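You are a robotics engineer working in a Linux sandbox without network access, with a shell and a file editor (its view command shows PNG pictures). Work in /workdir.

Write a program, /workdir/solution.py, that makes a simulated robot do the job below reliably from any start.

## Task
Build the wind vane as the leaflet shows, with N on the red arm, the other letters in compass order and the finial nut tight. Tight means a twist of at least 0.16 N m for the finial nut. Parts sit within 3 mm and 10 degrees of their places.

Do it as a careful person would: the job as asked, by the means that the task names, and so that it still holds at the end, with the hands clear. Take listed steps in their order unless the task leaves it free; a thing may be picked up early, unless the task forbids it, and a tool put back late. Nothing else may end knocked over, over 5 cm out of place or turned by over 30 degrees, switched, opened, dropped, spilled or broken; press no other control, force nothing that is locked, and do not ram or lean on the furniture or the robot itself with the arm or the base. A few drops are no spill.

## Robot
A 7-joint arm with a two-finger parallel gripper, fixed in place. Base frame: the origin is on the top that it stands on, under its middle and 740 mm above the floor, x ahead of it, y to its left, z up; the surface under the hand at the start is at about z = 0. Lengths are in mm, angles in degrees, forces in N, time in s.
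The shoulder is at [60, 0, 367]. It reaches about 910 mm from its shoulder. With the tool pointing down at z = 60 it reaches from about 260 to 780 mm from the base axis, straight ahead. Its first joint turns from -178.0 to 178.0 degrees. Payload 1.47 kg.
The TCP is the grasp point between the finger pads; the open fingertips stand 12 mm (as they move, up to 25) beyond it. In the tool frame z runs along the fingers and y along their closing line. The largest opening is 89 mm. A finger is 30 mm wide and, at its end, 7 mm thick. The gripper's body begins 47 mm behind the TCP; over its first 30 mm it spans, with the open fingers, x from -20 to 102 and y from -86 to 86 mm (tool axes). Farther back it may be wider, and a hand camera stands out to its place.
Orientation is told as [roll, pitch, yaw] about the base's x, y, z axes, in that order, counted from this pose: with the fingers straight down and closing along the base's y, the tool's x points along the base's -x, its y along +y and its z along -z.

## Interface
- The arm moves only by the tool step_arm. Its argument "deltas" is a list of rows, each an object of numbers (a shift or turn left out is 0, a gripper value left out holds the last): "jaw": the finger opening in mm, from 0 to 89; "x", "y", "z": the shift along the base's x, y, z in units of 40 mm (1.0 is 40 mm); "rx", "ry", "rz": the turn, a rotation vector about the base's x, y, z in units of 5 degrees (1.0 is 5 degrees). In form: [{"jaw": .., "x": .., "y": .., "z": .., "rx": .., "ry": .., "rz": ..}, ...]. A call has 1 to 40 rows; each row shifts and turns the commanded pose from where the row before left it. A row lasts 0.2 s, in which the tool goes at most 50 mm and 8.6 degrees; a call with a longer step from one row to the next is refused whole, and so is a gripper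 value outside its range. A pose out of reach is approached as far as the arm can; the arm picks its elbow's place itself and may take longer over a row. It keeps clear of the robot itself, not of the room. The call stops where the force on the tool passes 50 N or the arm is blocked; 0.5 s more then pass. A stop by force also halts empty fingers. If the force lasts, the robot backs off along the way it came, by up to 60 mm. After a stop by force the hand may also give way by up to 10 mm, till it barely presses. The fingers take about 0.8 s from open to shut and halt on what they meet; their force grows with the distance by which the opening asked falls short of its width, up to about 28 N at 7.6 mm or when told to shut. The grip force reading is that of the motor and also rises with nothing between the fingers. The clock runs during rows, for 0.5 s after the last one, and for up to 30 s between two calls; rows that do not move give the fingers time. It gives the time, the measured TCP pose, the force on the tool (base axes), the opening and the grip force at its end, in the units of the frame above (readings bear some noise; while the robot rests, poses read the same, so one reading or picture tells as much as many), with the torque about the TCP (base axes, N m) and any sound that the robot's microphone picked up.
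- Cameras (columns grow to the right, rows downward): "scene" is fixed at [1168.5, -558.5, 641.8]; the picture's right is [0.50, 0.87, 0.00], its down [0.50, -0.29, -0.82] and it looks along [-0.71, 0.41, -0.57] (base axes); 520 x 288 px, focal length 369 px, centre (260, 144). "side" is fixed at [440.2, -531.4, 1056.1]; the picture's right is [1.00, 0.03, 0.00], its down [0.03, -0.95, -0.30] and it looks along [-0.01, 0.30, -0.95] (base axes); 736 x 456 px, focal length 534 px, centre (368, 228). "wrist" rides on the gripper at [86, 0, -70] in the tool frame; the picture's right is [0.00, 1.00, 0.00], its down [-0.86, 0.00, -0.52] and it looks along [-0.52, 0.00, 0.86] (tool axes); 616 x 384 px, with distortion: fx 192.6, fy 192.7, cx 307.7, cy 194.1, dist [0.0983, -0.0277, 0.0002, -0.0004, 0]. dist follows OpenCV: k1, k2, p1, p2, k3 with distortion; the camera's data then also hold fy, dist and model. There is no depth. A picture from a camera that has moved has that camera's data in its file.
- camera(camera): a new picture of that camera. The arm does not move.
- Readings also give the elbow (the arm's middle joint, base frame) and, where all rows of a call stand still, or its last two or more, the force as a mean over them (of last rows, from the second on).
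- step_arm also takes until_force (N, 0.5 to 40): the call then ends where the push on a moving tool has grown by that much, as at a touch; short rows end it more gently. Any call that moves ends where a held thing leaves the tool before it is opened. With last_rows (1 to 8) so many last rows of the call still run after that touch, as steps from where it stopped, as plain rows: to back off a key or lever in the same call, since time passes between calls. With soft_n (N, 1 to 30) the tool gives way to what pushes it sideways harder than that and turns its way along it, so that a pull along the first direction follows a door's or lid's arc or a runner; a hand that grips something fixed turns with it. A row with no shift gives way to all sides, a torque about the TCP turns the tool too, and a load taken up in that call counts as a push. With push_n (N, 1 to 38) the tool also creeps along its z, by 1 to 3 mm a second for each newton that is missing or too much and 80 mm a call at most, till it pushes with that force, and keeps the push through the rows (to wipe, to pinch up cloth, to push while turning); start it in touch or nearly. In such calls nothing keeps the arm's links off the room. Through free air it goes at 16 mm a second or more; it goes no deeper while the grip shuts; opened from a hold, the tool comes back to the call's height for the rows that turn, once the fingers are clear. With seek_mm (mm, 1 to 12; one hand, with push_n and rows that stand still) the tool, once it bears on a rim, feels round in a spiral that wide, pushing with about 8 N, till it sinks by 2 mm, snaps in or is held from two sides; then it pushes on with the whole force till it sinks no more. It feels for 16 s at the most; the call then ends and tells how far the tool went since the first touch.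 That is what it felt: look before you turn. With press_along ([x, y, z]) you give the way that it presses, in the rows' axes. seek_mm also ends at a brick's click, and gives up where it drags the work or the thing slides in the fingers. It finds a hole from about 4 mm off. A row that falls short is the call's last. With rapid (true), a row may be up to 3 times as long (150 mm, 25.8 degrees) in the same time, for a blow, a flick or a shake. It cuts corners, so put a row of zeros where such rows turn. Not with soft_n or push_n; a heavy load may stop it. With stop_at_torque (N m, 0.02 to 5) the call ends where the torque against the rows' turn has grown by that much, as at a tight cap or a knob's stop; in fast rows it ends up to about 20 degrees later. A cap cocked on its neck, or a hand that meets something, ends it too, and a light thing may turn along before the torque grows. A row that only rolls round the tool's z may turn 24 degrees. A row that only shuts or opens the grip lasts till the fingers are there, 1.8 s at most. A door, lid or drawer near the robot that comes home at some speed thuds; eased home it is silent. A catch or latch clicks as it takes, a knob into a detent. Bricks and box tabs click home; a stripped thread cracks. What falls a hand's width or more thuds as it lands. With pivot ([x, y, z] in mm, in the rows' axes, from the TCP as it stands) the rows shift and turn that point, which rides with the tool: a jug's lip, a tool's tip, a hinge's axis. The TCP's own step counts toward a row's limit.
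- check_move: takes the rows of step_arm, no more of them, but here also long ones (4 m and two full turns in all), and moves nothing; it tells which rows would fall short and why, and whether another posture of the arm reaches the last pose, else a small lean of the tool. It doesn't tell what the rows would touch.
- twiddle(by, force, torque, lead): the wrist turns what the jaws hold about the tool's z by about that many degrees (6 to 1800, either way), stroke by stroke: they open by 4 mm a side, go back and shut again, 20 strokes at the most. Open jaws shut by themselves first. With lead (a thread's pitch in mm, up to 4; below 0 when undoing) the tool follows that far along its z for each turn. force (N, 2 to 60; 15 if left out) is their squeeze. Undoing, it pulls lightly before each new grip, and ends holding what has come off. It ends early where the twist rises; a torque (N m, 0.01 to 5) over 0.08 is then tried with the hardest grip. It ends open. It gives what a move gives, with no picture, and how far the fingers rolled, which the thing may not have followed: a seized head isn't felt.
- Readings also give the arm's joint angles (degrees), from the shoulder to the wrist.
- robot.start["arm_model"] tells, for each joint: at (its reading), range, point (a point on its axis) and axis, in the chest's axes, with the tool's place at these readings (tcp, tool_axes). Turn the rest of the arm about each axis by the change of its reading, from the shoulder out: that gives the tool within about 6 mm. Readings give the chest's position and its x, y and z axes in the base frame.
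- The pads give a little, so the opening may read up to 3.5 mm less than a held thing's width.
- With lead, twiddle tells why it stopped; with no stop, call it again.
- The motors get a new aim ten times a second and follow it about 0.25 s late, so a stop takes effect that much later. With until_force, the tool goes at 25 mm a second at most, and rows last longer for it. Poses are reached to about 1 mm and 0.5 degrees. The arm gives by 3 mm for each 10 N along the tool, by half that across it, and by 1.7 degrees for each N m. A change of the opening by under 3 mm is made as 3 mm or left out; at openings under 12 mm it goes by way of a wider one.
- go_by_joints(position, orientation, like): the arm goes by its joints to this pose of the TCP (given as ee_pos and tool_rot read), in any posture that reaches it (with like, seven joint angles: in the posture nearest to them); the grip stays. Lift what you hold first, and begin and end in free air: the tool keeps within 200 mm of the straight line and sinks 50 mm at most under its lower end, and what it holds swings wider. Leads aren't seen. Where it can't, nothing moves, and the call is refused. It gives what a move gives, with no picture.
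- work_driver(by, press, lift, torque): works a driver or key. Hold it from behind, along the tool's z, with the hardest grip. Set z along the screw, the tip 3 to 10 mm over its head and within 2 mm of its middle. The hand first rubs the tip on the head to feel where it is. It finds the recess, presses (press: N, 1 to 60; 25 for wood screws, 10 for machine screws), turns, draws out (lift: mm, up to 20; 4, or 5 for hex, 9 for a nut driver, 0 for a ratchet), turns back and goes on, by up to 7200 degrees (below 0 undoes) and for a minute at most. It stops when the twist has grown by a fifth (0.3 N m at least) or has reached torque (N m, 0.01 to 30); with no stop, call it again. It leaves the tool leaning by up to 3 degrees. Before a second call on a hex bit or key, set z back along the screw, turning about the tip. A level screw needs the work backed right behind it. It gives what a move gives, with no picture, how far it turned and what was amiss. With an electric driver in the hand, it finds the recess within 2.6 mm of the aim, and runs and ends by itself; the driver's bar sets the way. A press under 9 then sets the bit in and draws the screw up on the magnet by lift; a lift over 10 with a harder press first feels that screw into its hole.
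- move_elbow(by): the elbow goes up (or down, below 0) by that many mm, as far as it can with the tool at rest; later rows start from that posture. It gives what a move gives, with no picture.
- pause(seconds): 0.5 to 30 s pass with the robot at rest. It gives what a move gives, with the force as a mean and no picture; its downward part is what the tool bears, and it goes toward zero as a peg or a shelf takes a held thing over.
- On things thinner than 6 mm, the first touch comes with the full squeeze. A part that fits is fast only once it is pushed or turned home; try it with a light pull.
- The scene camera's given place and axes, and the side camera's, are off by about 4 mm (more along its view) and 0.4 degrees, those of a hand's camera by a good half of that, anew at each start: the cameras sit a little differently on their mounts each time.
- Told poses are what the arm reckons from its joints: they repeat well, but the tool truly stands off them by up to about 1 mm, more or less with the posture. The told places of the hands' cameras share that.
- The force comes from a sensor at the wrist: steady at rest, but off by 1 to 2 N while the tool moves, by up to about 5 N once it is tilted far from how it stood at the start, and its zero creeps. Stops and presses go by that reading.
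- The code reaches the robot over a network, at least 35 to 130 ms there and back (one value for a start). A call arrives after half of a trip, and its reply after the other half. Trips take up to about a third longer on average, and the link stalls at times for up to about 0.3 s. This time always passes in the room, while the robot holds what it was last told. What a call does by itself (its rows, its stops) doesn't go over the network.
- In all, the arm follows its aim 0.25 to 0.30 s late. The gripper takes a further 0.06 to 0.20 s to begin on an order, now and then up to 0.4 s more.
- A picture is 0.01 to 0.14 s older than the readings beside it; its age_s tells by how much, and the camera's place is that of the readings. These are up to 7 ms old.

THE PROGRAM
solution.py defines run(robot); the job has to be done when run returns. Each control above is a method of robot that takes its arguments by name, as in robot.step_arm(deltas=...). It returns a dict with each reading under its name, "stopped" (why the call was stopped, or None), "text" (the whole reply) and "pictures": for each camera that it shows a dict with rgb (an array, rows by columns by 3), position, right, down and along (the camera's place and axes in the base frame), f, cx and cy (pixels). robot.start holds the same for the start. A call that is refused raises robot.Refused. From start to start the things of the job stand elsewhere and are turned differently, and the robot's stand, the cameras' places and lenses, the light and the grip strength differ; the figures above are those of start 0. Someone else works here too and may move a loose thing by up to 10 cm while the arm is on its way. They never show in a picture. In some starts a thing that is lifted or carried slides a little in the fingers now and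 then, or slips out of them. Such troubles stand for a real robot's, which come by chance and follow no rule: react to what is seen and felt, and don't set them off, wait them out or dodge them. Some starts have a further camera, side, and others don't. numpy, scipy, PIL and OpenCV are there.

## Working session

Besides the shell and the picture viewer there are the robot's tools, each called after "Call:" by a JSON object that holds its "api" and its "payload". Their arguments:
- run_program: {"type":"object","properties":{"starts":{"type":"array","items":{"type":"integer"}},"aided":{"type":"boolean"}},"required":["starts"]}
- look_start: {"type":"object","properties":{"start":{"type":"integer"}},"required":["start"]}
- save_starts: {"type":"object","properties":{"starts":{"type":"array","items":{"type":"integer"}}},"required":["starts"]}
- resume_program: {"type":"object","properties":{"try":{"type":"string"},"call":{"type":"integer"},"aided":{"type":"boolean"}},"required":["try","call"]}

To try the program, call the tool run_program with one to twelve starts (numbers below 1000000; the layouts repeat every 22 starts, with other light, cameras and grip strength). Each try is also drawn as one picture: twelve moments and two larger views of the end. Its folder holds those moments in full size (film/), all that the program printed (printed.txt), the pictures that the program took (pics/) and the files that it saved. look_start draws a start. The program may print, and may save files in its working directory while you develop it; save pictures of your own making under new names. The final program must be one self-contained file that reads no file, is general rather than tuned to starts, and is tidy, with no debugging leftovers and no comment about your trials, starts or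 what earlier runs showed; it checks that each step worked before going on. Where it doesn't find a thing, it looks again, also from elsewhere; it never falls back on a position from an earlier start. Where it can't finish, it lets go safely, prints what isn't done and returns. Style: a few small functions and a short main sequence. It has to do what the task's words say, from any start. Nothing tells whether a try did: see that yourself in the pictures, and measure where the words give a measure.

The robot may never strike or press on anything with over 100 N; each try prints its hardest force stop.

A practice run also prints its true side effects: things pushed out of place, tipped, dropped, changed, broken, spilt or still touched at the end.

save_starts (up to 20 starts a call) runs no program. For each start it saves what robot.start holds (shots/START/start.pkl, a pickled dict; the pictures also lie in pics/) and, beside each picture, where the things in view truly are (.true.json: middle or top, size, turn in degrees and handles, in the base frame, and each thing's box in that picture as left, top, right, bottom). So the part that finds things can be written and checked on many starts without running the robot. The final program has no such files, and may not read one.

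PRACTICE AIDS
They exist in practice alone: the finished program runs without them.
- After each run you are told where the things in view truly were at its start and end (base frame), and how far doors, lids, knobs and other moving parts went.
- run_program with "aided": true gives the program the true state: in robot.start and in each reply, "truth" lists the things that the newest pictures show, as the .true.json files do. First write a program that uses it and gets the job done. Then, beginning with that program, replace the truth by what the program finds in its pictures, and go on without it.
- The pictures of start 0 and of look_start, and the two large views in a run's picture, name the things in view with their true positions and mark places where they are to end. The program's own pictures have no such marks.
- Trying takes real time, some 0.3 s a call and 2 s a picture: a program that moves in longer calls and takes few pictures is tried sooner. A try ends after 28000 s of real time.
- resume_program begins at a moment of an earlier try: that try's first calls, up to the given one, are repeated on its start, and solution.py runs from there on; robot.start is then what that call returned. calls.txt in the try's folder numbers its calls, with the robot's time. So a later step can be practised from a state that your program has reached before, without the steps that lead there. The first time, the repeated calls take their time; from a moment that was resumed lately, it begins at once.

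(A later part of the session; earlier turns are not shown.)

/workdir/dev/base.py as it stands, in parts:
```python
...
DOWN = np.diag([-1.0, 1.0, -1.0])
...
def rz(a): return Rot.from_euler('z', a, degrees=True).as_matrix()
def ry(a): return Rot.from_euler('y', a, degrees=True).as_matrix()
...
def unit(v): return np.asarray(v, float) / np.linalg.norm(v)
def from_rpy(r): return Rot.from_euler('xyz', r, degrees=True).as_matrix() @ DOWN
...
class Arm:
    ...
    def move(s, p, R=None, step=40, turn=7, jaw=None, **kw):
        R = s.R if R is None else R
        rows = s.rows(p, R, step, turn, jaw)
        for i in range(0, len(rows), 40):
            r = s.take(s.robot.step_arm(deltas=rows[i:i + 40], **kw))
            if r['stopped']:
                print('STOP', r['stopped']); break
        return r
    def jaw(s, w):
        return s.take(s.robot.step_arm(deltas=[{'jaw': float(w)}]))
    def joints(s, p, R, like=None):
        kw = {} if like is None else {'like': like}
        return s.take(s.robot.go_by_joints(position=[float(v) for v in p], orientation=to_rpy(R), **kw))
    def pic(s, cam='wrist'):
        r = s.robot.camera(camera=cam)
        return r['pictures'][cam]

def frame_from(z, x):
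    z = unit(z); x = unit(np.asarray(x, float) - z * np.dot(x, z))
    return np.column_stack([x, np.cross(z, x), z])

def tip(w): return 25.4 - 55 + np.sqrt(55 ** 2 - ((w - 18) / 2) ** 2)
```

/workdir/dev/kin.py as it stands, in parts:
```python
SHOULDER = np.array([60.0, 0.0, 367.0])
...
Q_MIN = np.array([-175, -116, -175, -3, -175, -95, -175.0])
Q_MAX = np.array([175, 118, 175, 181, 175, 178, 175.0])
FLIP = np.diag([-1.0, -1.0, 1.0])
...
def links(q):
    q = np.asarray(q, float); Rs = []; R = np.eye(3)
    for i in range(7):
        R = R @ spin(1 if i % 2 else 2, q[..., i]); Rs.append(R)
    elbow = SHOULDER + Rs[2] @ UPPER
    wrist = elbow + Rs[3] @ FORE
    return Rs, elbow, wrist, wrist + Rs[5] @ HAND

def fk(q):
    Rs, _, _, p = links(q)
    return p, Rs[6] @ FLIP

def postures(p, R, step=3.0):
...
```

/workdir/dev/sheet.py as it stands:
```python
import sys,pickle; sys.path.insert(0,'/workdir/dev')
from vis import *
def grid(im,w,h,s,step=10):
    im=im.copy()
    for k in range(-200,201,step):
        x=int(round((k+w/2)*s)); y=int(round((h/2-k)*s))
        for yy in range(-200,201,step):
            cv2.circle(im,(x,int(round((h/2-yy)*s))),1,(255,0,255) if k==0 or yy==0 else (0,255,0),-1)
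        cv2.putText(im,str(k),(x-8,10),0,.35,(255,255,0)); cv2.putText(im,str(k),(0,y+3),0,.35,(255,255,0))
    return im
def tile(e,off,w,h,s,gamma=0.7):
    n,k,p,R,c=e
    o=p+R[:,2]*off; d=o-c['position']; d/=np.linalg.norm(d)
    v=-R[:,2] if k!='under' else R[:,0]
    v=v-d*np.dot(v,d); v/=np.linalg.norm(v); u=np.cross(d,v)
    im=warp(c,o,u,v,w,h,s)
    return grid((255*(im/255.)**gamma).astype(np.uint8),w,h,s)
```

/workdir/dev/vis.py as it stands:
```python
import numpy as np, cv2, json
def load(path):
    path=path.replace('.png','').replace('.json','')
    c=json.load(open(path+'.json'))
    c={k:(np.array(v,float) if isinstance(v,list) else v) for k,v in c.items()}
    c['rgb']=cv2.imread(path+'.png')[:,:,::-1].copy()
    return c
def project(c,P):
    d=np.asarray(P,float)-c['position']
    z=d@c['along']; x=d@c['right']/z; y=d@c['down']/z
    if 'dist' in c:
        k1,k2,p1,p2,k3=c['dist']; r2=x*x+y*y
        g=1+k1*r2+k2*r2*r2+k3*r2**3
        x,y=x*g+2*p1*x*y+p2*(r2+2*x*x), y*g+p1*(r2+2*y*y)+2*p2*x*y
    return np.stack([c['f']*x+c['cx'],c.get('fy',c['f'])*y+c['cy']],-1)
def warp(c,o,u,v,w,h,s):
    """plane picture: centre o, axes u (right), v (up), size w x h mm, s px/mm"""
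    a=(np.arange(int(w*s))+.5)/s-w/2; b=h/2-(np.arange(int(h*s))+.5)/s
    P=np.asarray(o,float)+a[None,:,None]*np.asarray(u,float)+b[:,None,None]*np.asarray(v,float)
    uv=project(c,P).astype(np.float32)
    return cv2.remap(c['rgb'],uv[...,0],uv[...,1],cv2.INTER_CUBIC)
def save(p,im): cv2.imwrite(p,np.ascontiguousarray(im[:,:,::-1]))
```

View /workdir/dev/m.png

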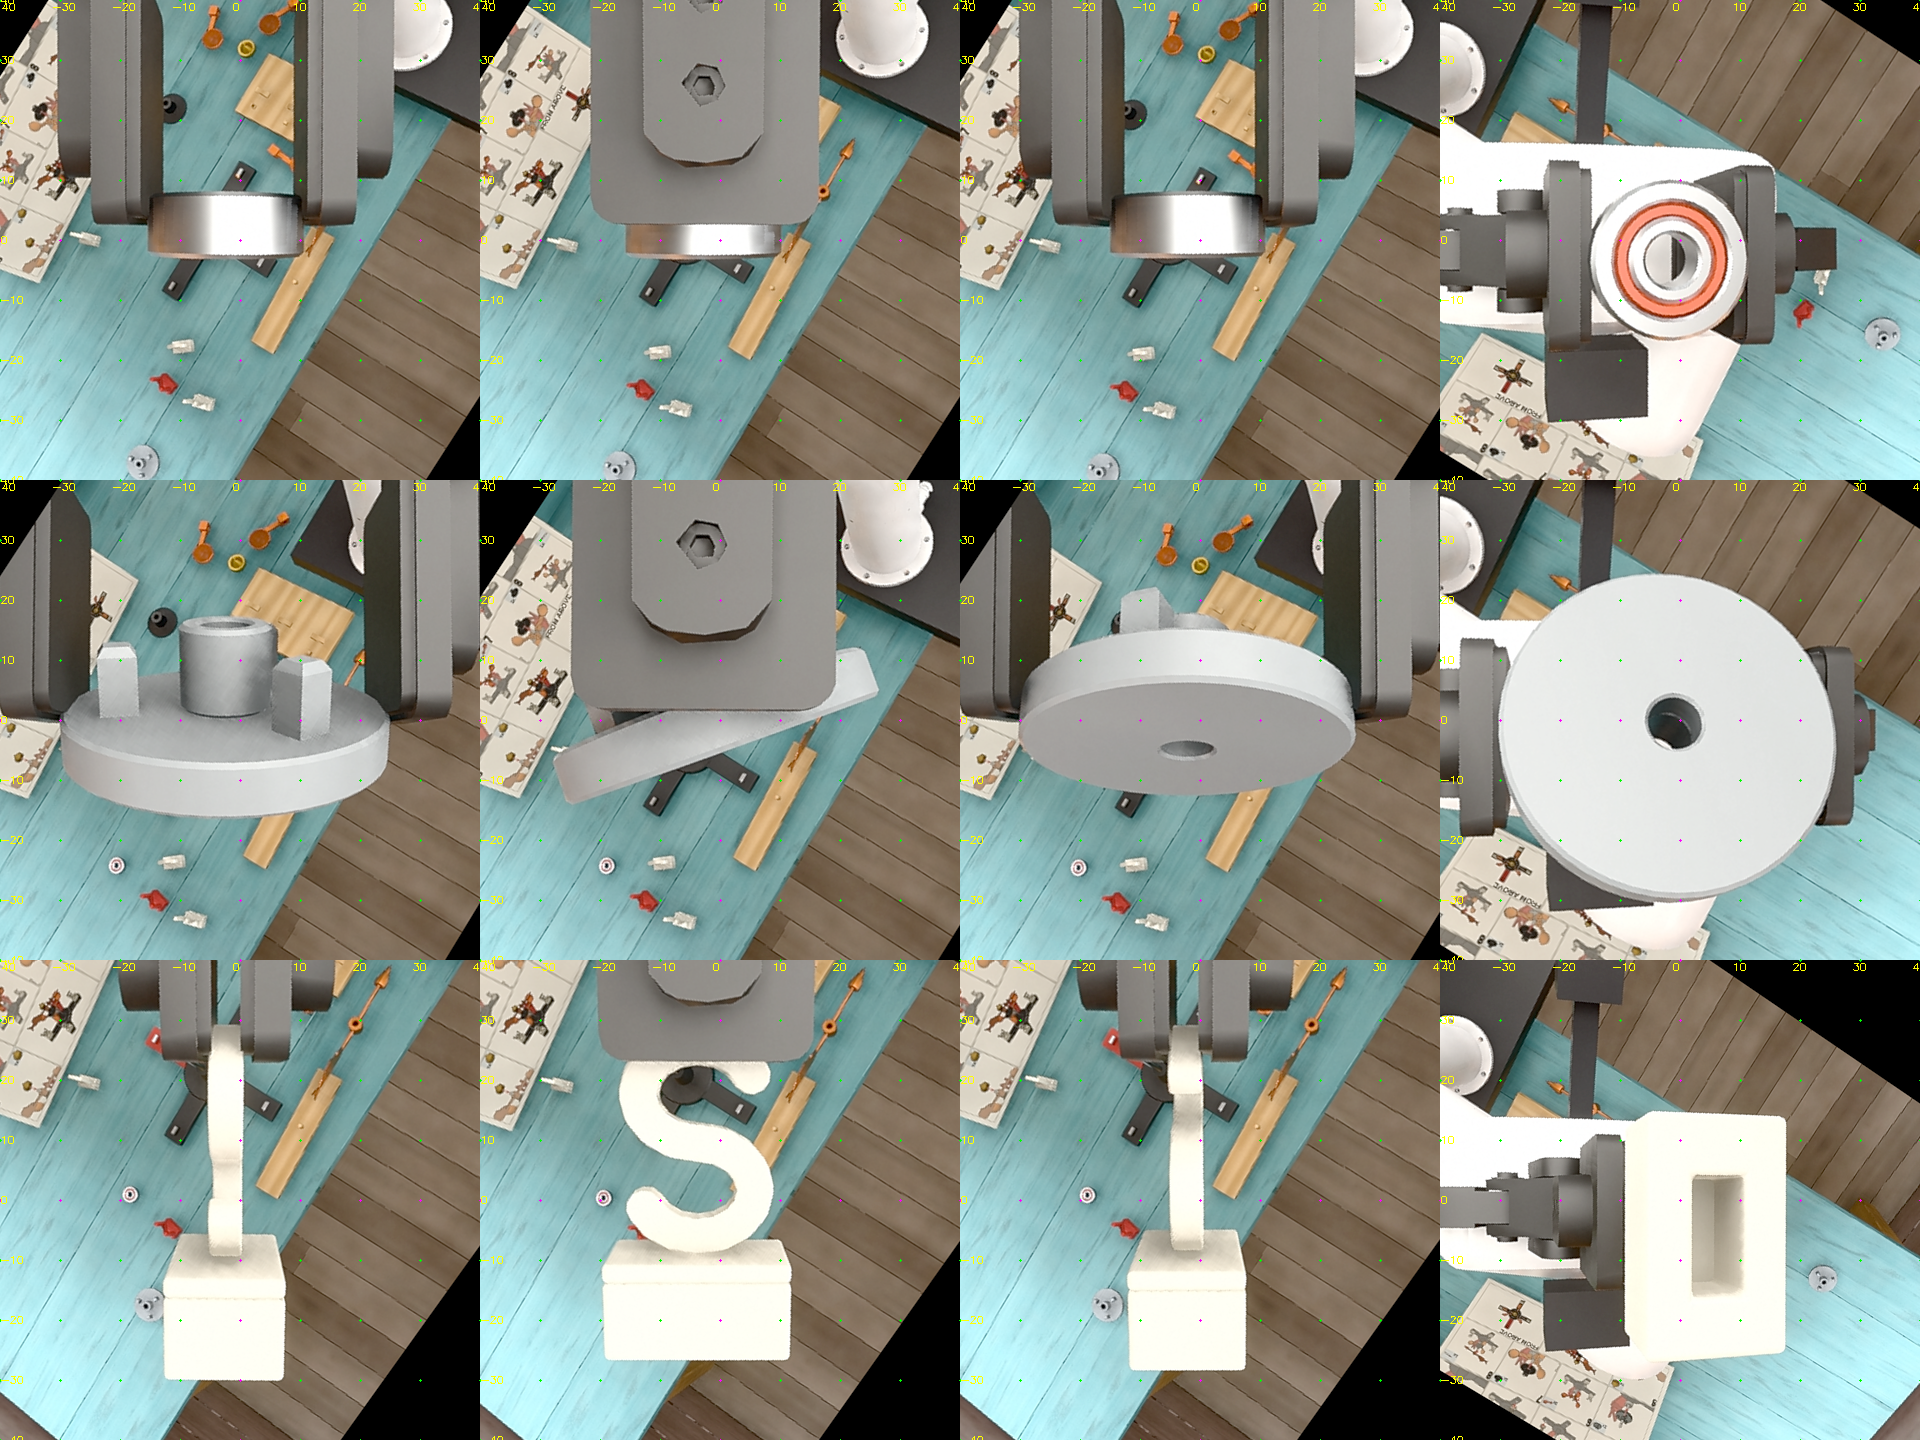

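View /workdir/dev/m2.png

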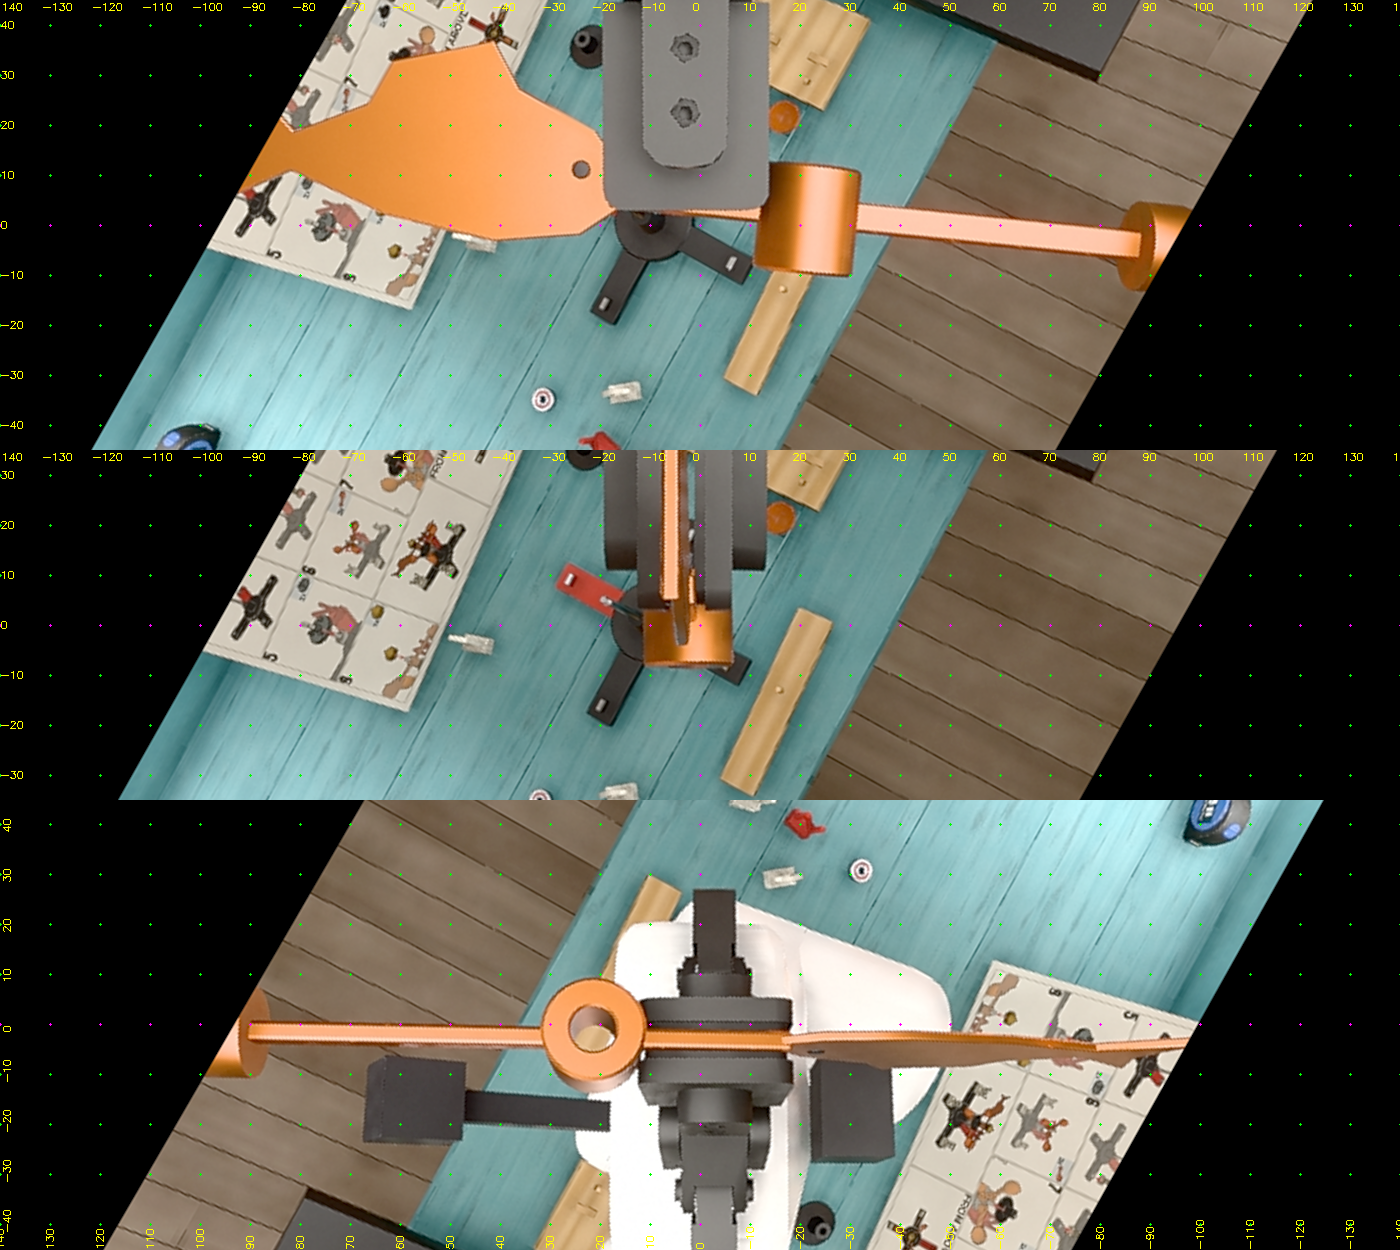

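```bash
cd /workdir
cat > dev/an1.py <<'EOF'
import sys,pickle,time; sys.path.insert(0,'dev')
from base import *
exec(open('dev/kin.py').read())
np.set_printoptions(precision=1,suppress=True,linewidth=200)
def jac(q):
    Rs,e,w,p=links(q)
    ax=np.array([Rs[i][:,1 if i%2 else 2] for i in range(7)])
    pts=np.array([SHOULDER]*3+[e,w,w,p])
    return np.vstack([np.cross(ax,p-pts).T,ax.T*300]),p,Rs[6]@FLIP
def track(q,p1,R1):
    p0,R0=fk(q); w=Rot.from_matrix(R1@R0.T).as_rotvec(); n=int(max(np.linalg.norm(p1-p0)/10,np.linalg.norm(w)/.03))+2
    q=np.array(q,float)
    for k in range(1,n+3):
        t=min(1,k/n); pt=p0+(p1-p0)*t; Rt=Rot.from_rotvec(w*t).as_matrix()@R0
        J,p,R=jac(q); e=np.r_[pt-p,Rot.from_matrix(Rt@R.T).as_rotvec()*300]
        q+=np.degrees(J.T@np.linalg.solve(J@J.T+np.eye(6),e))
    return q
tr=pickle.load(open(sys.argv[1],'rb'))
for a,b in list(zip(tr,tr[1:]))[int(sys.argv[2]):int(sys.argv[3])]:
    q=track(a[2],np.array(b[0]),from_rpy(b[1]))
    print(np.array(a[2]),'->',np.array(b[2]),'err',np.array(b[2])-q, int(np.linalg.norm(np.subtract(a[0],b[0]))))
EOF
python3 dev/an1.py runs/007_start23/trace.pkl 1 62
```

```text
[  48.   -21.4  -27.8  123.5  -10.1   75.8 -175.8] -> [  62.  -115.9  -37.8  141.   -63.3  141.8 -175.8] err [ 47.7 -48.1  11.1  -6.6 -19.1  51.4  32.9] 392
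[  62.  -115.9  -37.8  141.   -63.3  141.8 -175.8] -> [  62.  -115.9  -37.9  141.   -63.3  141.8 -175.8] err [-0.  -0.  -0.1 -0.  -0.  -0.   0. ] 0
[  62.  -115.9  -37.9  141.   -63.3  141.8 -175.8] -> [  62.  -115.6  -38.2  141.2  -63.4  141.9 -175.2] err [ 0.   0.  -0.  -0.   0.1  0.   0. ] 1
[  62.  -115.6  -38.2  141.2  -63.4  141.9 -175.2] -> [  61.9 -115.8  -38.6  141.   -63.4  142.  -175.2] err [-0.1 -0.   0.   0.   0.  -0.  -0.1] 2
[  61.9 -115.8  -38.6  141.   -63.4  142.  -175.2] -> [  61.9 -115.8  -38.6  141.   -63.4  141.9 -175.2] err [-0.   0.  -0.  -0.   0.1 -0.   0. ] 0
[  61.9 -115.8  -38.6  141.   -63.4  141.9 -175.2] -> [  63.6 -108.6  -34.7  135.8  -58.1  140.5 -174.2] err [-0.3  0.2 -0.2  0.   0.  -0.3 -0.2] 40
[  63.6 -108.6  -34.7  135.8  -58.1  140.5 -174.2] -> [  61.3 -115.3  -38.5  141.2  -63.2  141.  -175.5] err [-0.3  0.2 -0.2 -0.   0.  -0.3 -0.2] 38
[  61.3 -115.3  -38.5  141.2  -63.2  141.  -175.5] -> [ 113.9  -69.2  -55.2  118.1  -53.7  107.8 -135.8] err [ 0.2 -0.3  0.1 -0.  -0.2  0.3  0.2] 391
[ 113.9  -69.2  -55.2  118.1  -53.7  107.8 -135.8] -> [ 119.3  -60.7  -21.4  105.3  -88.7   77.  -153.1] err [ 0.  -0.   0.  -0.  -0.   0.1 -0.1] 450
[ 119.3  -60.7  -21.4  105.3  -88.7   77.  -153.1] -> [ 127.2  -41.9  -25.3   78.1  -85.1   78.6 -160.8] err [-0.1  0.1  0.  -0.1  0.2 -0.1 -0.1] 99
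[ 127.2  -41.9  -25.3   78.1  -85.1   78.6 -160.8] -> [ 127.3  -42.3  -25.3   78.4  -85.    78.3 -161. ] err [-0.   0.  -0.  -0.   0.1  0.  -0.1] 0
[ 127.3  -42.3  -25.3   78.4  -85.    78.3 -161. ] -> [ 126.3  -41.6  -25.4   78.4  -84.7   77.8 -115.2] err [ 0.2 -0.   0.   0.  -0.2  0.2 -0.1] 1
[ 126.3  -41.6  -25.4   78.4  -84.7   77.8 -115.2] -> [ 126.4  -42.2  -25.3   78.6  -84.5   77.4 -116.2] err [-0.   0.   0.   0.   0.1 -0.1 -0. ] 1
[ 126.4  -42.2  -25.3   78.6  -84.5   77.4 -116.2] -> [125.6 -41.3 -25.4  78.  -83.5  77.5 -70.7] err [ 0.3 -0.   0.1 -0.1 -0.3  0.3 -0. ] 2
[125.6 -41.3 -25.4  78.  -83.5  77.5 -70.7] -> [125.5 -41.4 -25.5  78.  -83.5  77.4 -70.9] err [-0.   0.1 -0.1 -0.1  0.1 -0.  -0. ] 1
[125.5 -41.4 -25.5  78.  -83.5  77.4 -70.9] -> [122.9 -41.  -25.6  78.8 -81.6  75.3 -26. ] err [-1.2  0.4 -0.1  0.1  1.1 -0.8 -0.1] 0
[122.9 -41.  -25.6  78.8 -81.6  75.3 -26. ] -> [122.9 -41.  -25.6  78.7 -81.6  75.3 -25.9] err [ 0.   0.   0.  -0.1  0.   0.   0.1] 0
[122.9 -41.  -25.6  78.7 -81.6  75.3 -25.9] -> [122.3 -40.1 -26.   77.6 -80.   75.2  18.8] err [ 0.7 -0.2  0.  -0.  -0.7  0.5  0.1] 0
[122.3 -40.1 -26.   77.6 -80.   75.2  18.8] -> [121.9 -40.6 -25.7  78.6 -80.5  74.6  18.8] err [-0.1  0.  -0.   0.1  0.  -0.1  0. ] 1
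[121.9 -40.6 -25.7  78.6 -80.5  74.6  18.8] -> [121.3 -49.5 -23.2  90.6 -85.2  76.  -67.2] err [ 0.4 -0.1  0.  -0.  -0.2  0.3  0. ] 40
[121.3 -49.5 -23.2  90.6 -85.2  76.  -67.2] -> [ 172.9  -98.8  -25.3   95.1 -175.3    3.3  -60.8] err [  5.7  -2.7   1.6  -0.4  17.5  -0.5 -23.6] 28
[ 172.9  -98.8  -25.3   95.1 -175.3    3.3  -60.8] -> [ 173.6  -98.8  -24.9   94.4 -175.7    2.6  -61. ] err [ 0.  -0.   0.   0.1  0.1  0.   0. ] 1
[ 173.6  -98.8  -24.9   94.4 -175.7    2.6  -61. ] -> [ 142.3  -55.6  -19.2   90.1 -102.6   93.1  -68. ] err [ 1.2 -0.3  0.3 -0.  -1.1  1.1 -0.1] 29
[ 142.3  -55.6  -19.2   90.1 -102.6   93.1  -68. ] -> [ 134.1  -65.4  -18.5  105.3  -99.4   90.  -153.9] err [ 0.5 -0.2  0.1  0.  -0.4  0.5 -0. ] 60
[ 134.1  -65.4  -18.5  105.3  -99.4   90.  -153.9] -> [ 125.8  -83.9  -48.9  116.6  -62.6  122.4 -127. ] err [-0.1 -0.   0.   0.   0.  -0.  -0. ] 449
[ 125.8  -83.9  -48.9  116.6  -62.6  122.4 -127. ] -> [  62.  -115.7  -38.   141.3  -63.1  141.4 -175.7] err [-19.9   9.7 -13.8   2.7  -0.5 -16.4 -12. ] 389
[  62.  -115.7  -38.   141.3  -63.1  141.4 -175.7] -> [  62.2 -114.3  -37.3  140.2  -62.2  141.3 -175.2] err [ 0.   0.1 -0.  -0.  -0.   0.  -0. ] 7
[  62.2 -114.3  -37.3  140.2  -62.2  141.3 -175.2] -> [  61.7 -115.6  -38.8  141.3  -63.5  141.6 -175.4] err [-0.1  0.1 -0.1 -0.1 -0.  -0.1 -0.1] 10
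[  61.7 -115.6  -38.8  141.3  -63.5  141.6 -175.4] -> [  61.7 -115.7  -38.8  141.3  -63.5  141.6 -175.4] err [ 0.  -0.  -0.  -0.1 -0.   0.  -0. ] 0
[  61.7 -115.7  -38.8  141.3  -63.5  141.6 -175.4] -> [  61.7 -115.7  -38.8  141.3  -63.5  141.6 -175.4] err [-0.  -0.  -0.  -0.1 -0.   0.  -0. ] 0
[  61.7 -115.7  -38.8  141.3  -63.5  141.6 -175.4] -> [ 130.   -83.1  -68.7   65.5  -92.5  112.2 -163.3] err [-0.8  1.9 -3.  -0.2  3.2 -2.   0.1] 465
[ 130.   -83.1  -68.7   65.5  -92.5  112.2 -163.3] -> [ 129.9  -83.2  -68.7   65.7  -92.5  112.2 -163.3] err [ 0.1  0.  -0.  -0.2  0.   0.1 -0. ] 0
[ 129.9  -83.2  -68.7   65.7  -92.5  112.2 -163.3] -> [ 123.2  -99.2  -86.2   75.8  -99.9   91.5 -161.7] err [-0.4  3.6 -4.5 -0.1  4.6 -3.4  0.5] 228
[ 123.2  -99.2  -86.2   75.8  -99.9   91.5 -161.7] -> [ 123.2  -99.9  -91.8   74.6  -98.9   85.3 -161.5] err [ 0.   2.6 -3.3 -0.1  3.3 -2.6  0.4] 41
[ 123.2  -99.9  -91.8   74.6  -98.9   85.3 -161.5] -> [ 123.2  -99.9  -91.8   74.7  -98.9   85.3 -161.5] err [ 0.  -0.   0.   0.1 -0.  -0.1 -0. ] 0
[ 123.2  -99.9  -91.8   74.7  -98.9   85.3 -161.5] -> [ 123.   -96.3  -90.1   75.8  -96.    88.5 -160.9] err [-0.   0.4 -0.6 -0.   0.6 -0.4  0.1] 39
[ 123.   -96.3  -90.1   75.8  -96.    88.5 -160.9] -> [ 128.2  -77.5  -77.3   65.8  -83.5  106.7 -163.5] err [ 0.   0.1 -0.1 -0.   0.1  0.  -0. ] 229
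[ 128.2  -77.5  -77.3   65.8  -83.5  106.7 -163.5] -> [ 117.9  -74.4  -53.5  117.2  -57.1  112.6 -133.1] err [ 0.3 -0.3  0.2 -0.  -0.3  0.4  0.3] 368
[ 117.9  -74.4  -53.5  117.2  -57.1  112.6 -133.1] -> [ 124.5  -62.3  -20.4  105.5  -92.8   81.7 -153. ] err [ 0.1 -0.   0.1  0.  -0.1  0.2  0. ] 449
[ 124.5  -62.3  -20.4  105.5  -92.8   81.7 -153. ] -> [ 131.6  -43.6  -24.6   78.3  -89.1   81.6 -160.5] err [-1.1  0.3 -0.2 -0.1  1.1 -0.8 -0.1] 98
[ 131.6  -43.6  -24.6   78.3  -89.1   81.6 -160.5] -> [ 131.7  -43.4  -24.8   77.9  -89.1   81.5 -160.6] err [-0.1 -0.  -0.  -0.  -0.   0.   0. ] 1
[ 131.7  -43.4  -24.8   77.9  -89.1   81.5 -160.6] -> [ 131.6  -43.2  -24.5   78.1  -89.4   81.8 -115.8] err [ 0.3 -0.1  0.1 -0.1 -0.3  0.2 -0.1] 2
[ 131.6  -43.2  -24.5   78.1  -89.4   81.8 -115.8] -> [ 131.6  -43.3  -24.7   78.   -89.2   81.7 -115.5] err [-0.1  0.1 -0.  -0.   0.1 -0.1 -0. ] 2
[ 131.6  -43.3  -24.7   78.   -89.2   81.7 -115.5] -> [132.6 -44.3 -24.3  79.  -90.6  81.9 -70.6] err [ 1.3 -0.3  0.2 -0.1 -1.1  0.9 -0.1] 0
[132.6 -44.3 -24.3  79.  -90.6  81.9 -70.6] -> [132.9 -43.6 -24.5  77.8 -90.   82.5 -70.6] err [-0.  -0.  -0.   0.1  0.  -0.   0.1] 1
[132.9 -43.6 -24.5  77.8 -90.   82.5 -70.6] -> [132.8 -43.8 -24.4  78.3 -90.4  82.5 -25.6] err [ 0.1 -0.1  0.   0.  -0.2  0.   0.1] 1
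[132.8 -43.8 -24.4  78.3 -90.4  82.5 -25.6] -> [132.8 -43.8 -24.4  78.3 -90.5  82.1 -25.1] err [-0.1 -0.   0.   0.   0.1 -0.1  0. ] 1
[132.8 -43.8 -24.4  78.3 -90.5  82.1 -25.1] -> [133.2 -44.  -24.3  78.3 -90.5  82.8  19.1] err [ 0.4 -0.1  0.1  0.  -0.3  0.2  0. ] 2
[133.2 -44.  -24.3  78.3 -90.5  82.8  19.1] -> [133.1 -44.2 -24.3  78.5 -90.7  82.4  19.7] err [ 0.   0.  -0.  -0.   0.1 -0.1 -0. ] 1
[133.1 -44.2 -24.3  78.5 -90.7  82.4  19.7] -> [128.6 -51.8 -22.2  90.5 -91.3  81.6 -66.9] err [-0.3  0.1 -0.  -0.   0.2 -0.2 -0. ] 39
[128.6 -51.8 -22.2  90.5 -91.3  81.6 -66.9] -> [ 173.3  -99.   -25.1   95.1 -174.8    3.5  -61.9] err [  4.1  -2.    1.3  -0.   12.2  -0.1 -16.7] 28
[ 173.3  -99.   -25.1   95.1 -174.8    3.5  -61.9] -> [ 173.3  -99.   -25.1   95.  -174.8    3.4  -61.9] err [ 0.1  0.   0.  -0.1 -0.  -0.1 -0. ] 1
[ 173.3  -99.   -25.1   95.  -174.8    3.4  -61.9] -> [ 142.7  -56.5  -19.    91.1 -103.4   93.   -67.8] err [ 0.7 -0.2  0.3  0.  -0.6  0.6 -0.1] 28
[ 142.7  -56.5  -19.    91.1 -103.4   93.   -67.8] -> [ 134.2  -65.7  -18.5  105.6  -99.7   89.7 -154. ] err [ 0.4 -0.1  0.1 -0.  -0.3  0.3 -0. ] 58
[ 134.2  -65.7  -18.5  105.6  -99.7   89.7 -154. ] -> [ 126.   -83.8  -48.9  116.4  -62.7  122.6 -127. ] err [ 0.  -0.   0.  -0.1 -0.   0.1 -0. ] 449
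[ 126.   -83.8  -48.9  116.4  -62.7  122.6 -127. ] -> [ 129.9  -83.9  -67.8   66.1  -93.5  112.7 -163.9] err [-0.4  0.9 -1.5  0.1  1.5 -0.9  0.2] 372
[ 129.9  -83.9  -67.8   66.1  -93.5  112.7 -163.9] -> [ 123.4  -99.5  -90.5   74.8  -99.2   87.2 -161.2] err [-0.3  6.3 -7.9 -0.4  8.  -5.8  1.2] 258
[ 123.4  -99.5  -90.5   74.8  -99.2   87.2 -161.2] -> [ 123.7 -100.2  -91.2   74.2  -99.6   86.2 -161.5] err [ 0.   0.2 -0.1 -0.   0.2 -0.1 -0. ] 11
[ 123.7 -100.2  -91.2   74.2  -99.6   86.2 -161.5] -> [ 123.7 -100.3  -91.2   74.2  -99.6   86.2 -161.5] err [ 0.  -0.   0.1 -0.1  0.   0.  -0.1] 0
[ 123.7 -100.3  -91.2   74.2  -99.6   86.2 -161.5] -> [ 128.1  -77.5  -77.4   65.5  -83.2  106.5 -164.2] err [-0.3  1.  -1.6  0.   1.6 -1.  -0.1] 270
[ 128.1  -77.5  -77.4   65.5  -83.2  106.5 -164.2] -> [  56.6  -97.   -57.8  126.9  -75.3  119.4 -174.3] err [ 0.9 -1.6  0.8 -0.1 -0.8  1.5  0.4] 408
```

```bash
cd /workdir
cat > dev/e1.py <<'EOF'
def best(p, R):
    Q = postures(np.array(p, float), R)
    _, e, w, _ = links(Q)
    m = np.minimum(Q - Q_MIN, Q_MAX - Q).min(1)
    return Q[np.argmax(e[:, 2] + 3 * np.minimum(m, 40) - 0.3 * abs(Q[:, 2]))].tolist()

def show(a, robot, name, log, dist=120, ahead=25):
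    s = robot.start['pictures']['side']
    P = s['position'] + dist * s['along']
    rad = unit([P[0] - 60, P[1], 0])
    z = unit(rad - s['along'] * np.dot(rad, s['along']))
    a.move([a.p[0], a.p[1], 300], step=25)
    a.move([430, 100, 400], rz(200) @ DOWN)
    R = frame_from(z, -s['along'])
    a.move(P - z * ahead + 100 * s['along'], R)
    print(a.r['joint angles'], a.r.get("joints allow a turn about the tool's z of"))
    for ang in [-90, -45, 0, 45, 90]:
        a.move(P - z * ahead, R @ rz(ang)); a.move(P - z * ahead, R @ rz(ang))
        log.append((name, 'side', a.p.copy(), a.R.copy(), a.pic('side')))
    log.append((name, 'wrist', a.p.copy(), a.R.copy(), a.pic('wrist')))
    a.move(P - z * ahead + 40 * s['along'], R @ rz(90))
    R2 = Rot.from_rotvec(np.cross(z, -s['along']) * np.radians(75)).as_matrix() @ R @ rz(90)
    a.move(P + s['along'] * ahead, R2); a.move(P + s['along'] * ahead, R2)
    log.append((name, 'under', a.p.copy(), a.R.copy(), a.pic('side')))
    a.move(P - z * ahead + 40 * s['along'], R @ rz(90))
    a.move(P - z * ahead + 100 * s['along'], R)
    a.move([430, 100, 400], rz(200) @ DOWN)

def run(robot):
    a = Arm(robot); log = []
    sc = np.array([152, -312, 0]) + rz(19) @ [22, 2, 0]
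    sb = np.array([152, -312, 0]) + rz(19) @ [-40, -11, 0]
    jobs = [('scoop', sc[:2], 199, 8, 34, 0), ('scoop2', sb[:2], 199, 4, 14, 0), ('cover', [305, -311], 180, 23, 20, 0), ('nut', [159, -244], 150, 9, 28, 0),
            ('W', [681, 4], -71+180, 49, 6, 0),('N', [690, -62], -101, 49, 6, 0),('E', [568, -313], -72+180, 49, 6, 0)]
    for name, xy, yaw, z, w, tilt in jobs:
        R = rz(yaw) @ DOWN
        G = np.array([*xy, z]) - R[:, 2] * tip(w)
        a.joints([G[0], G[1], 330], R, best([G[0], G[1], 330], R))
        a.jaw(w + 16)
        a.move(G - R[:, 2] * 40, R); log.append((name, 'over', a.p.copy(), a.R.copy(), a.pic()))
        a.move(G, R, step=10, until_force=5)
        r = a.jaw(0); print(name, r['gripper_width'], r['gripper_force'], r['ee_pos'], r['wrist_force'])
        p0 = a.p.copy()
        a.move(p0 + [0, 0, 40], R, step=15)
        show(a, robot, name, log, 115, 35)
        a.move([G[0], G[1], 300], R)
        a.move(p0 + [0, 0, 10], R); a.move(p0 + [0, 0, -2], R, step=3, until_force=3)
        a.jaw(w + 16); a.move([G[0], G[1], 330], R)
        pickle.dump(log, open('log.pkl', 'wb'))
    C = np.array([450, -135, 0.])
    a.jaw(89)
    for yaw in [180, 90, 0, -90]:
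        for back, h, tilt in [(-80, 190, 0), (60, 130, 30)]:
            R = rz(yaw) @ ry(-tilt) @ DOWN
            p = C + rz(yaw) @ [-back, 0, 0] + [0, 0, h]
            if yaw == 90 and tilt: continue
            up = np.array([p[0], p[1], 330])
            a.joints(up, R, best(up, R)); a.move(p, R)
            log.append(('cross', 'w', a.p.copy(), a.R.copy(), a.pic()))
            a.move(up, R)
    pickle.dump(log, open('log.pkl', 'wb'))
EOF
cat dev/base.py dev/kin.py dev/e1.py > solution.py
```

```text
(no output)
```

Call:
{"api": "run_program", "payload": {"starts": [23], "aided": true}}

```text
start 23: the program crashed; ended at 186 s after 115 calls; force stops 0; side effects: none; picture: runs/008_start23/film.png
truly, at the start (base frame, mm): north letter middle [690.0, -62.0, 27.0], turned -101.0 degrees; east letter middle [568.0, -313.0, 27.0], turned -72.0 degrees; south letter middle [627.0, -71.0, 27.0], turned 129.0 degrees; west letter middle [681.0, 4.0, 27.0], turned -71.0 degrees; ball bearing middle [683.0, -153.0, 5.0], turned -101.0 degrees; cup hub middle [814.0, -30.0, 11.0], turned -111.0 degrees; wind scoop middle [91.0, -219.0, 9.0], turned -30.0 degrees; wind scoop middle [282.0, -76.0, 9.0], turned 78.0 degrees; wind scoop middle [152.0, -312.0, 9.0], turned 19.0 degrees; hub cover middle [305.0, -311.0, 15.0], turned -92.0 degrees; fish vane middle [294.0, 24.0, 25.0], turned -177.0 degrees; finial nut middle [159.0, -244.0, 14.0], turned -176.0 degrees; cup board middle [205.0, -115.0, 10.0], turned -180.0 degrees; compass cross middle [450.0, -135.0, 73.0], turned -180.0 degrees; leaflet middle [478.0, -471.0, 133.0], turned -175.0 degrees
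truly, at the end (base frame, mm): north letter middle [690.0, -62.0, 27.0], turned -101.0 degrees; east letter middle [568.0, -313.0, 27.0], turned -72.0 degrees; south letter middle [627.0, -71.0, 27.0], turned 129.0 degrees; west letter middle [681.0, 4.0, 27.0], turned -71.0 degrees; ball bearing middle [683.0, -153.0, 5.0], turned -101.0 degrees; cup hub middle [814.0, -30.0, 11.0], turned -111.0 degrees; wind scoop middle [91.0, -219.0, 9.0], turned -30.0 degrees; wind scoop middle [282.0, -76.0, 9.0], turned 78.0 degrees; wind scoop middle [86.0, -270.0, 9.0], turned 15.0 degrees; hub cover middle [306.0, -310.0, 15.0], turned -91.0 degrees; fish vane middle [294.0, 24.0, 25.0], turned -177.0 degrees; finial nut middle [159.0, -244.0, 14.0], turned -176.0 degrees; leaflet middle [478.0, -471.0, 133.0], turned -175.0 degrees; cup board middle [205.0, -115.0, 10.0], turned -180.0 degrees; compass cross middle [450.0, -135.0, 73.0], turned -180.0 degrees
scoop 35.7 27.5 [172.1, -302.5, 32.0] [0.0, 0.3, 0.2]
[8.7, -43.5, 9.1, 110.8, 26.5, 34.4, -34.8] [110.0, -190.0]
STOP stopped in row 4: the force on the tool changed by as much as was asked; the commanded pose now lies on the row's line, as far along as the tool got
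scoop2 0.0 20.7 [118.2, -336.0, 29.3] [0.3, 0.0, -0.2]
[13.5, -43.0, 7.0, 111.3, 21.1, 33.0, -31.5] [130.0, -190.0]
cover 19.5 27.7 [304.7, -310.2, 48.2] [0.5, 0.0, -0.5]
[-5.6, -44.8, 14.6, 108.8, 42.0, 40.1, -44.6] [50.0, -190.0]
STOP stopped in row 5: the force on the tool changed by as much as was asked; the commanded pose now lies on the row's line, as far along as the tool got
Traceback (most recent call last):
  File "solution.py", line 140, in run
    a.joints([G[0], G[1], 330], R, best([G[0], G[1], 330], R))
    ~~~~~~~~^^^^^^^^^^^^^^^^^^^^^^^^^^^^^^^^^^^^^^^^^^^^^^^^^^
  File "solution.py", line 40, in joints
    return s.take(s.robot.go_by_joints(position=[float(v) for v in p], orientation=to_rpy(R), **kw))
                  ~~~~~~~~~~~~~~~~~~~~^^^^^^^^^^^^^^^^^^^^^^^^^^^^^^^^^^^^^^^^^^^^^^^^^^^^^^^^^^^^^
Refused: it found no way there; nothing moved
```

```bash
cd /workdir; python3 -c "
import sys; sys.path.insert(0,'dev')
from sheet import *
log=pickle.load(open('runs/008_start23/log.pkl','rb'))
es=[e for e in log if e[0]=='scoop' and e[1] in('side','under')]
t=[tile(e,22,120,80,5.3) for e in es]
es=[e for e in log if e[0]=='cover' and e[1] in('side','under')]
t2=[tile(es[i],35,120,80,5.3) for i in (0,2,5)]
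save('dev/m.png',np.vstack([np.hstack(t[:3]),np.hstack(t[3:]),np.hstack(t2)]))
"
```

```text
(no output)
```

View /workdir/dev/m.png

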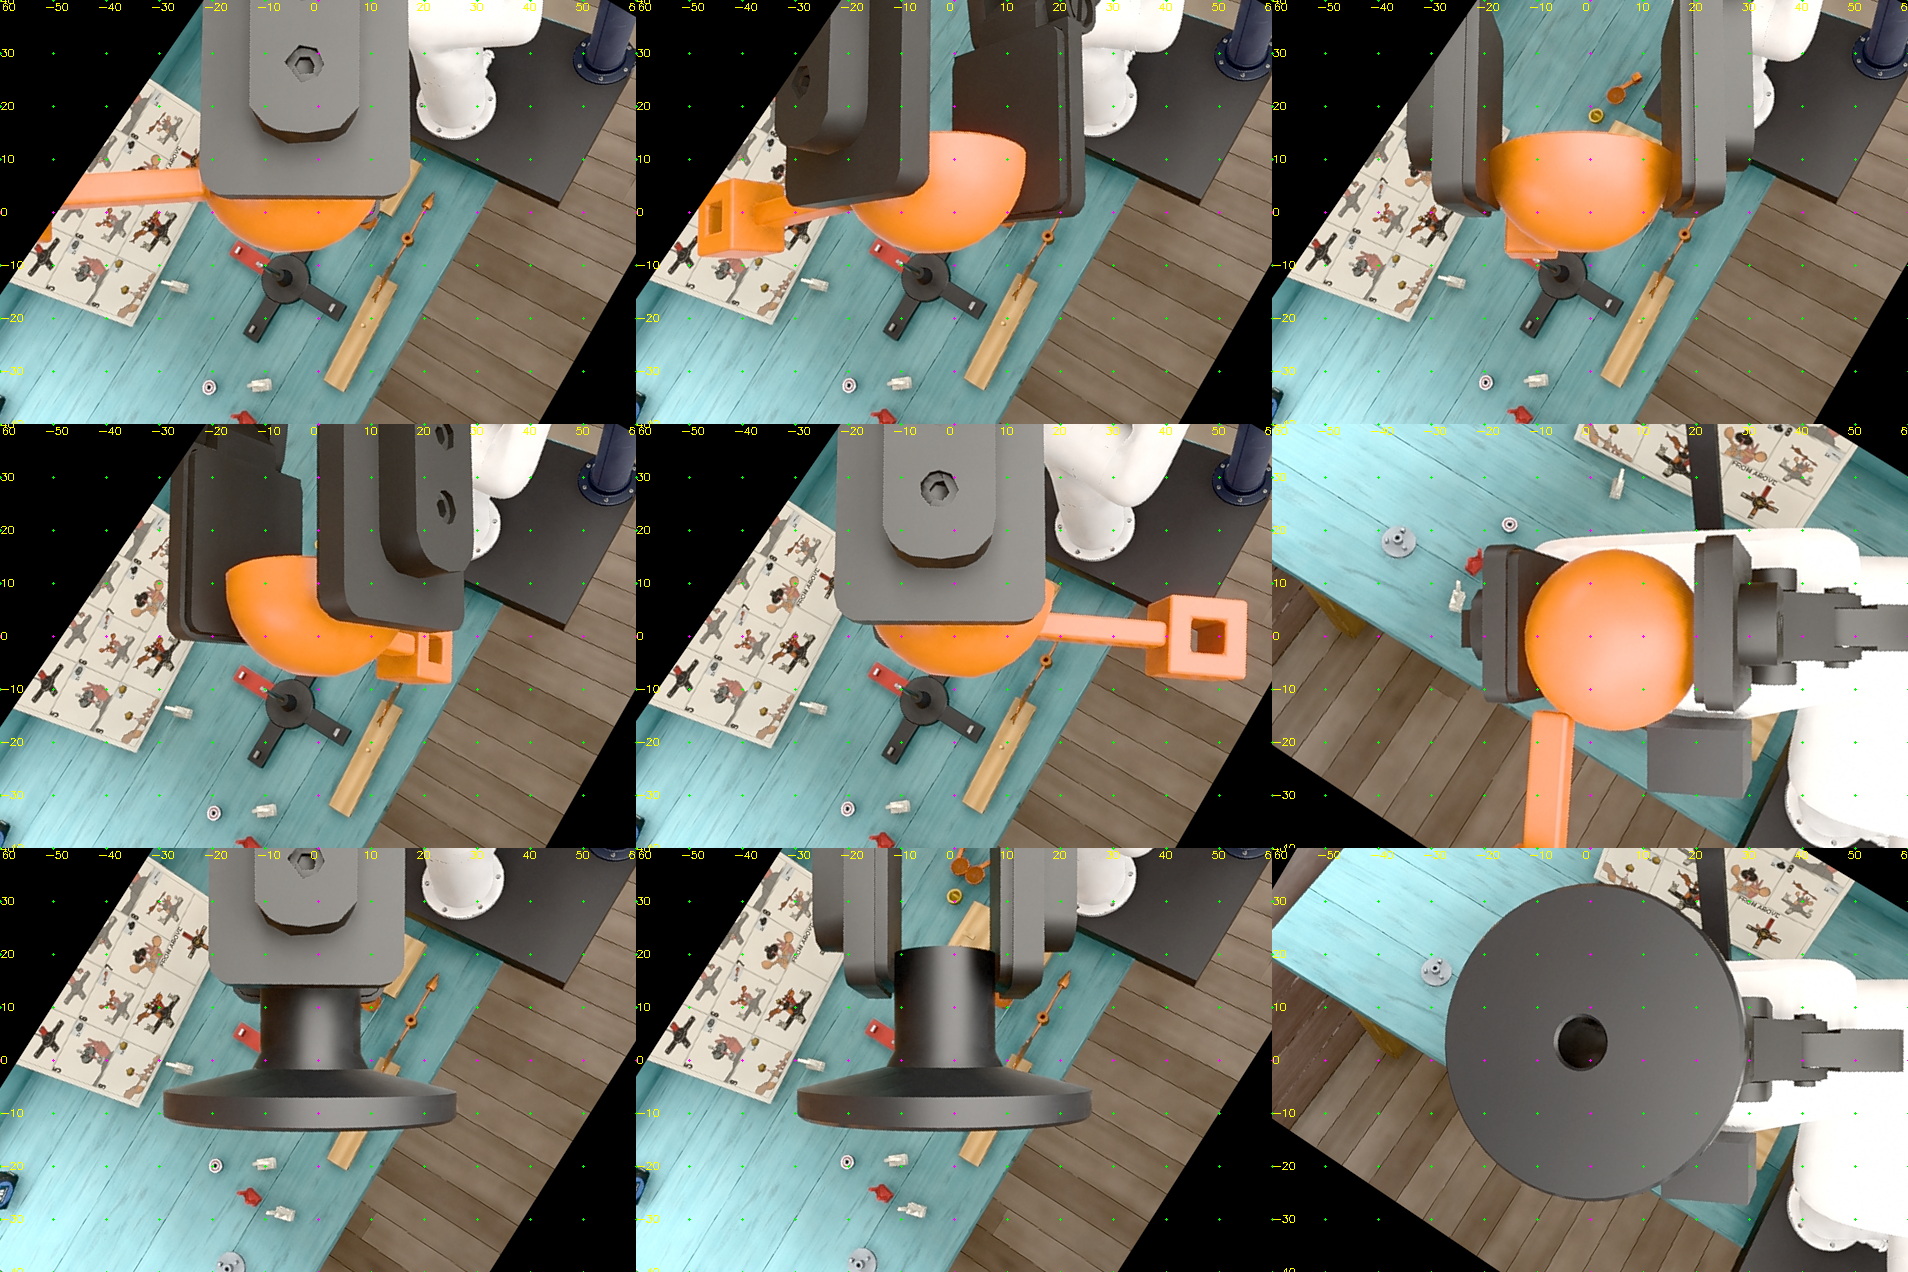

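```bash
cd /workdir
python3 - <<'EOF'
s=open('/workdir/dev/e1.py').read()
s=s.replace("""def show(""","""def hop(a, q):
    q0 = np.array(a.r['joint angles']); q = np.array(q)
    n = int(np.ceil(abs(q - q0).max() / 50))
    for k in range(1, n + 1):
        qk = q0 + (q - q0) * k / n; p, R = fk(qk); t = a.r['clock']
        try:
            r = a.joints(p, R, qk.tolist())
            print('hop', np.round(abs(q - q0).max() / n), np.round(np.array(r['joint angles']) - qk, 1), np.round(a.p - p, 1), round(r['clock'] - t, 1), r['stopped'])
        except Exception as e: print('hop refused', np.round(qk), e)

def show(""")
s=s.replace("jobs = [('scoop', sc[:2], 199, 8, 34, 0), ('scoop2', sb[:2], 199, 4, 14, 0), ('cover', [305, -311], 180, 23, 20, 0), ","jobs = [('scoop2', sb[:2], 199, 4, 14, 0), ")
s=s.replace("a.joints([G[0], G[1], 330], R, best([G[0], G[1], 330], R))","hop(a, best([G[0], G[1], 330], R))")
s=s.replace("a.joints(up, R, best(up, R))","hop(a, best(up, R))")
s=s.replace("- 0.3 * abs(Q[:, 2])","- 1.0 * abs(Q[:, 2])")
s=s.replace("show(a, robot, name, log, 115, 35)","show(a, robot, name, log, 115 if name != 'scoop2' else 160, 35)")
s=s.replace("""            a.move(up, R)
""","""            a.move(up, R)
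    for p, yaw in [([330, -115, 130], 0), ([300, -100, 130], 90), ([380, 30, 130], 180), ([330, 110, 100], 90), ([440, 110, 100], 90)]:
        R = rz(yaw) @ DOWN; up = np.array([p[0], p[1], 330.])
        hop(a, best(up, R)); a.move(p, R); log.append(('misc', 'w', a.p.copy(), a.R.copy(), a.pic())); a.move(up, R)
""")
open('/workdir/dev/e1.py','w').write(s)
EOF
cat dev/base.py dev/kin.py dev/e1.py > solution.py
```

```text
(no output)
```

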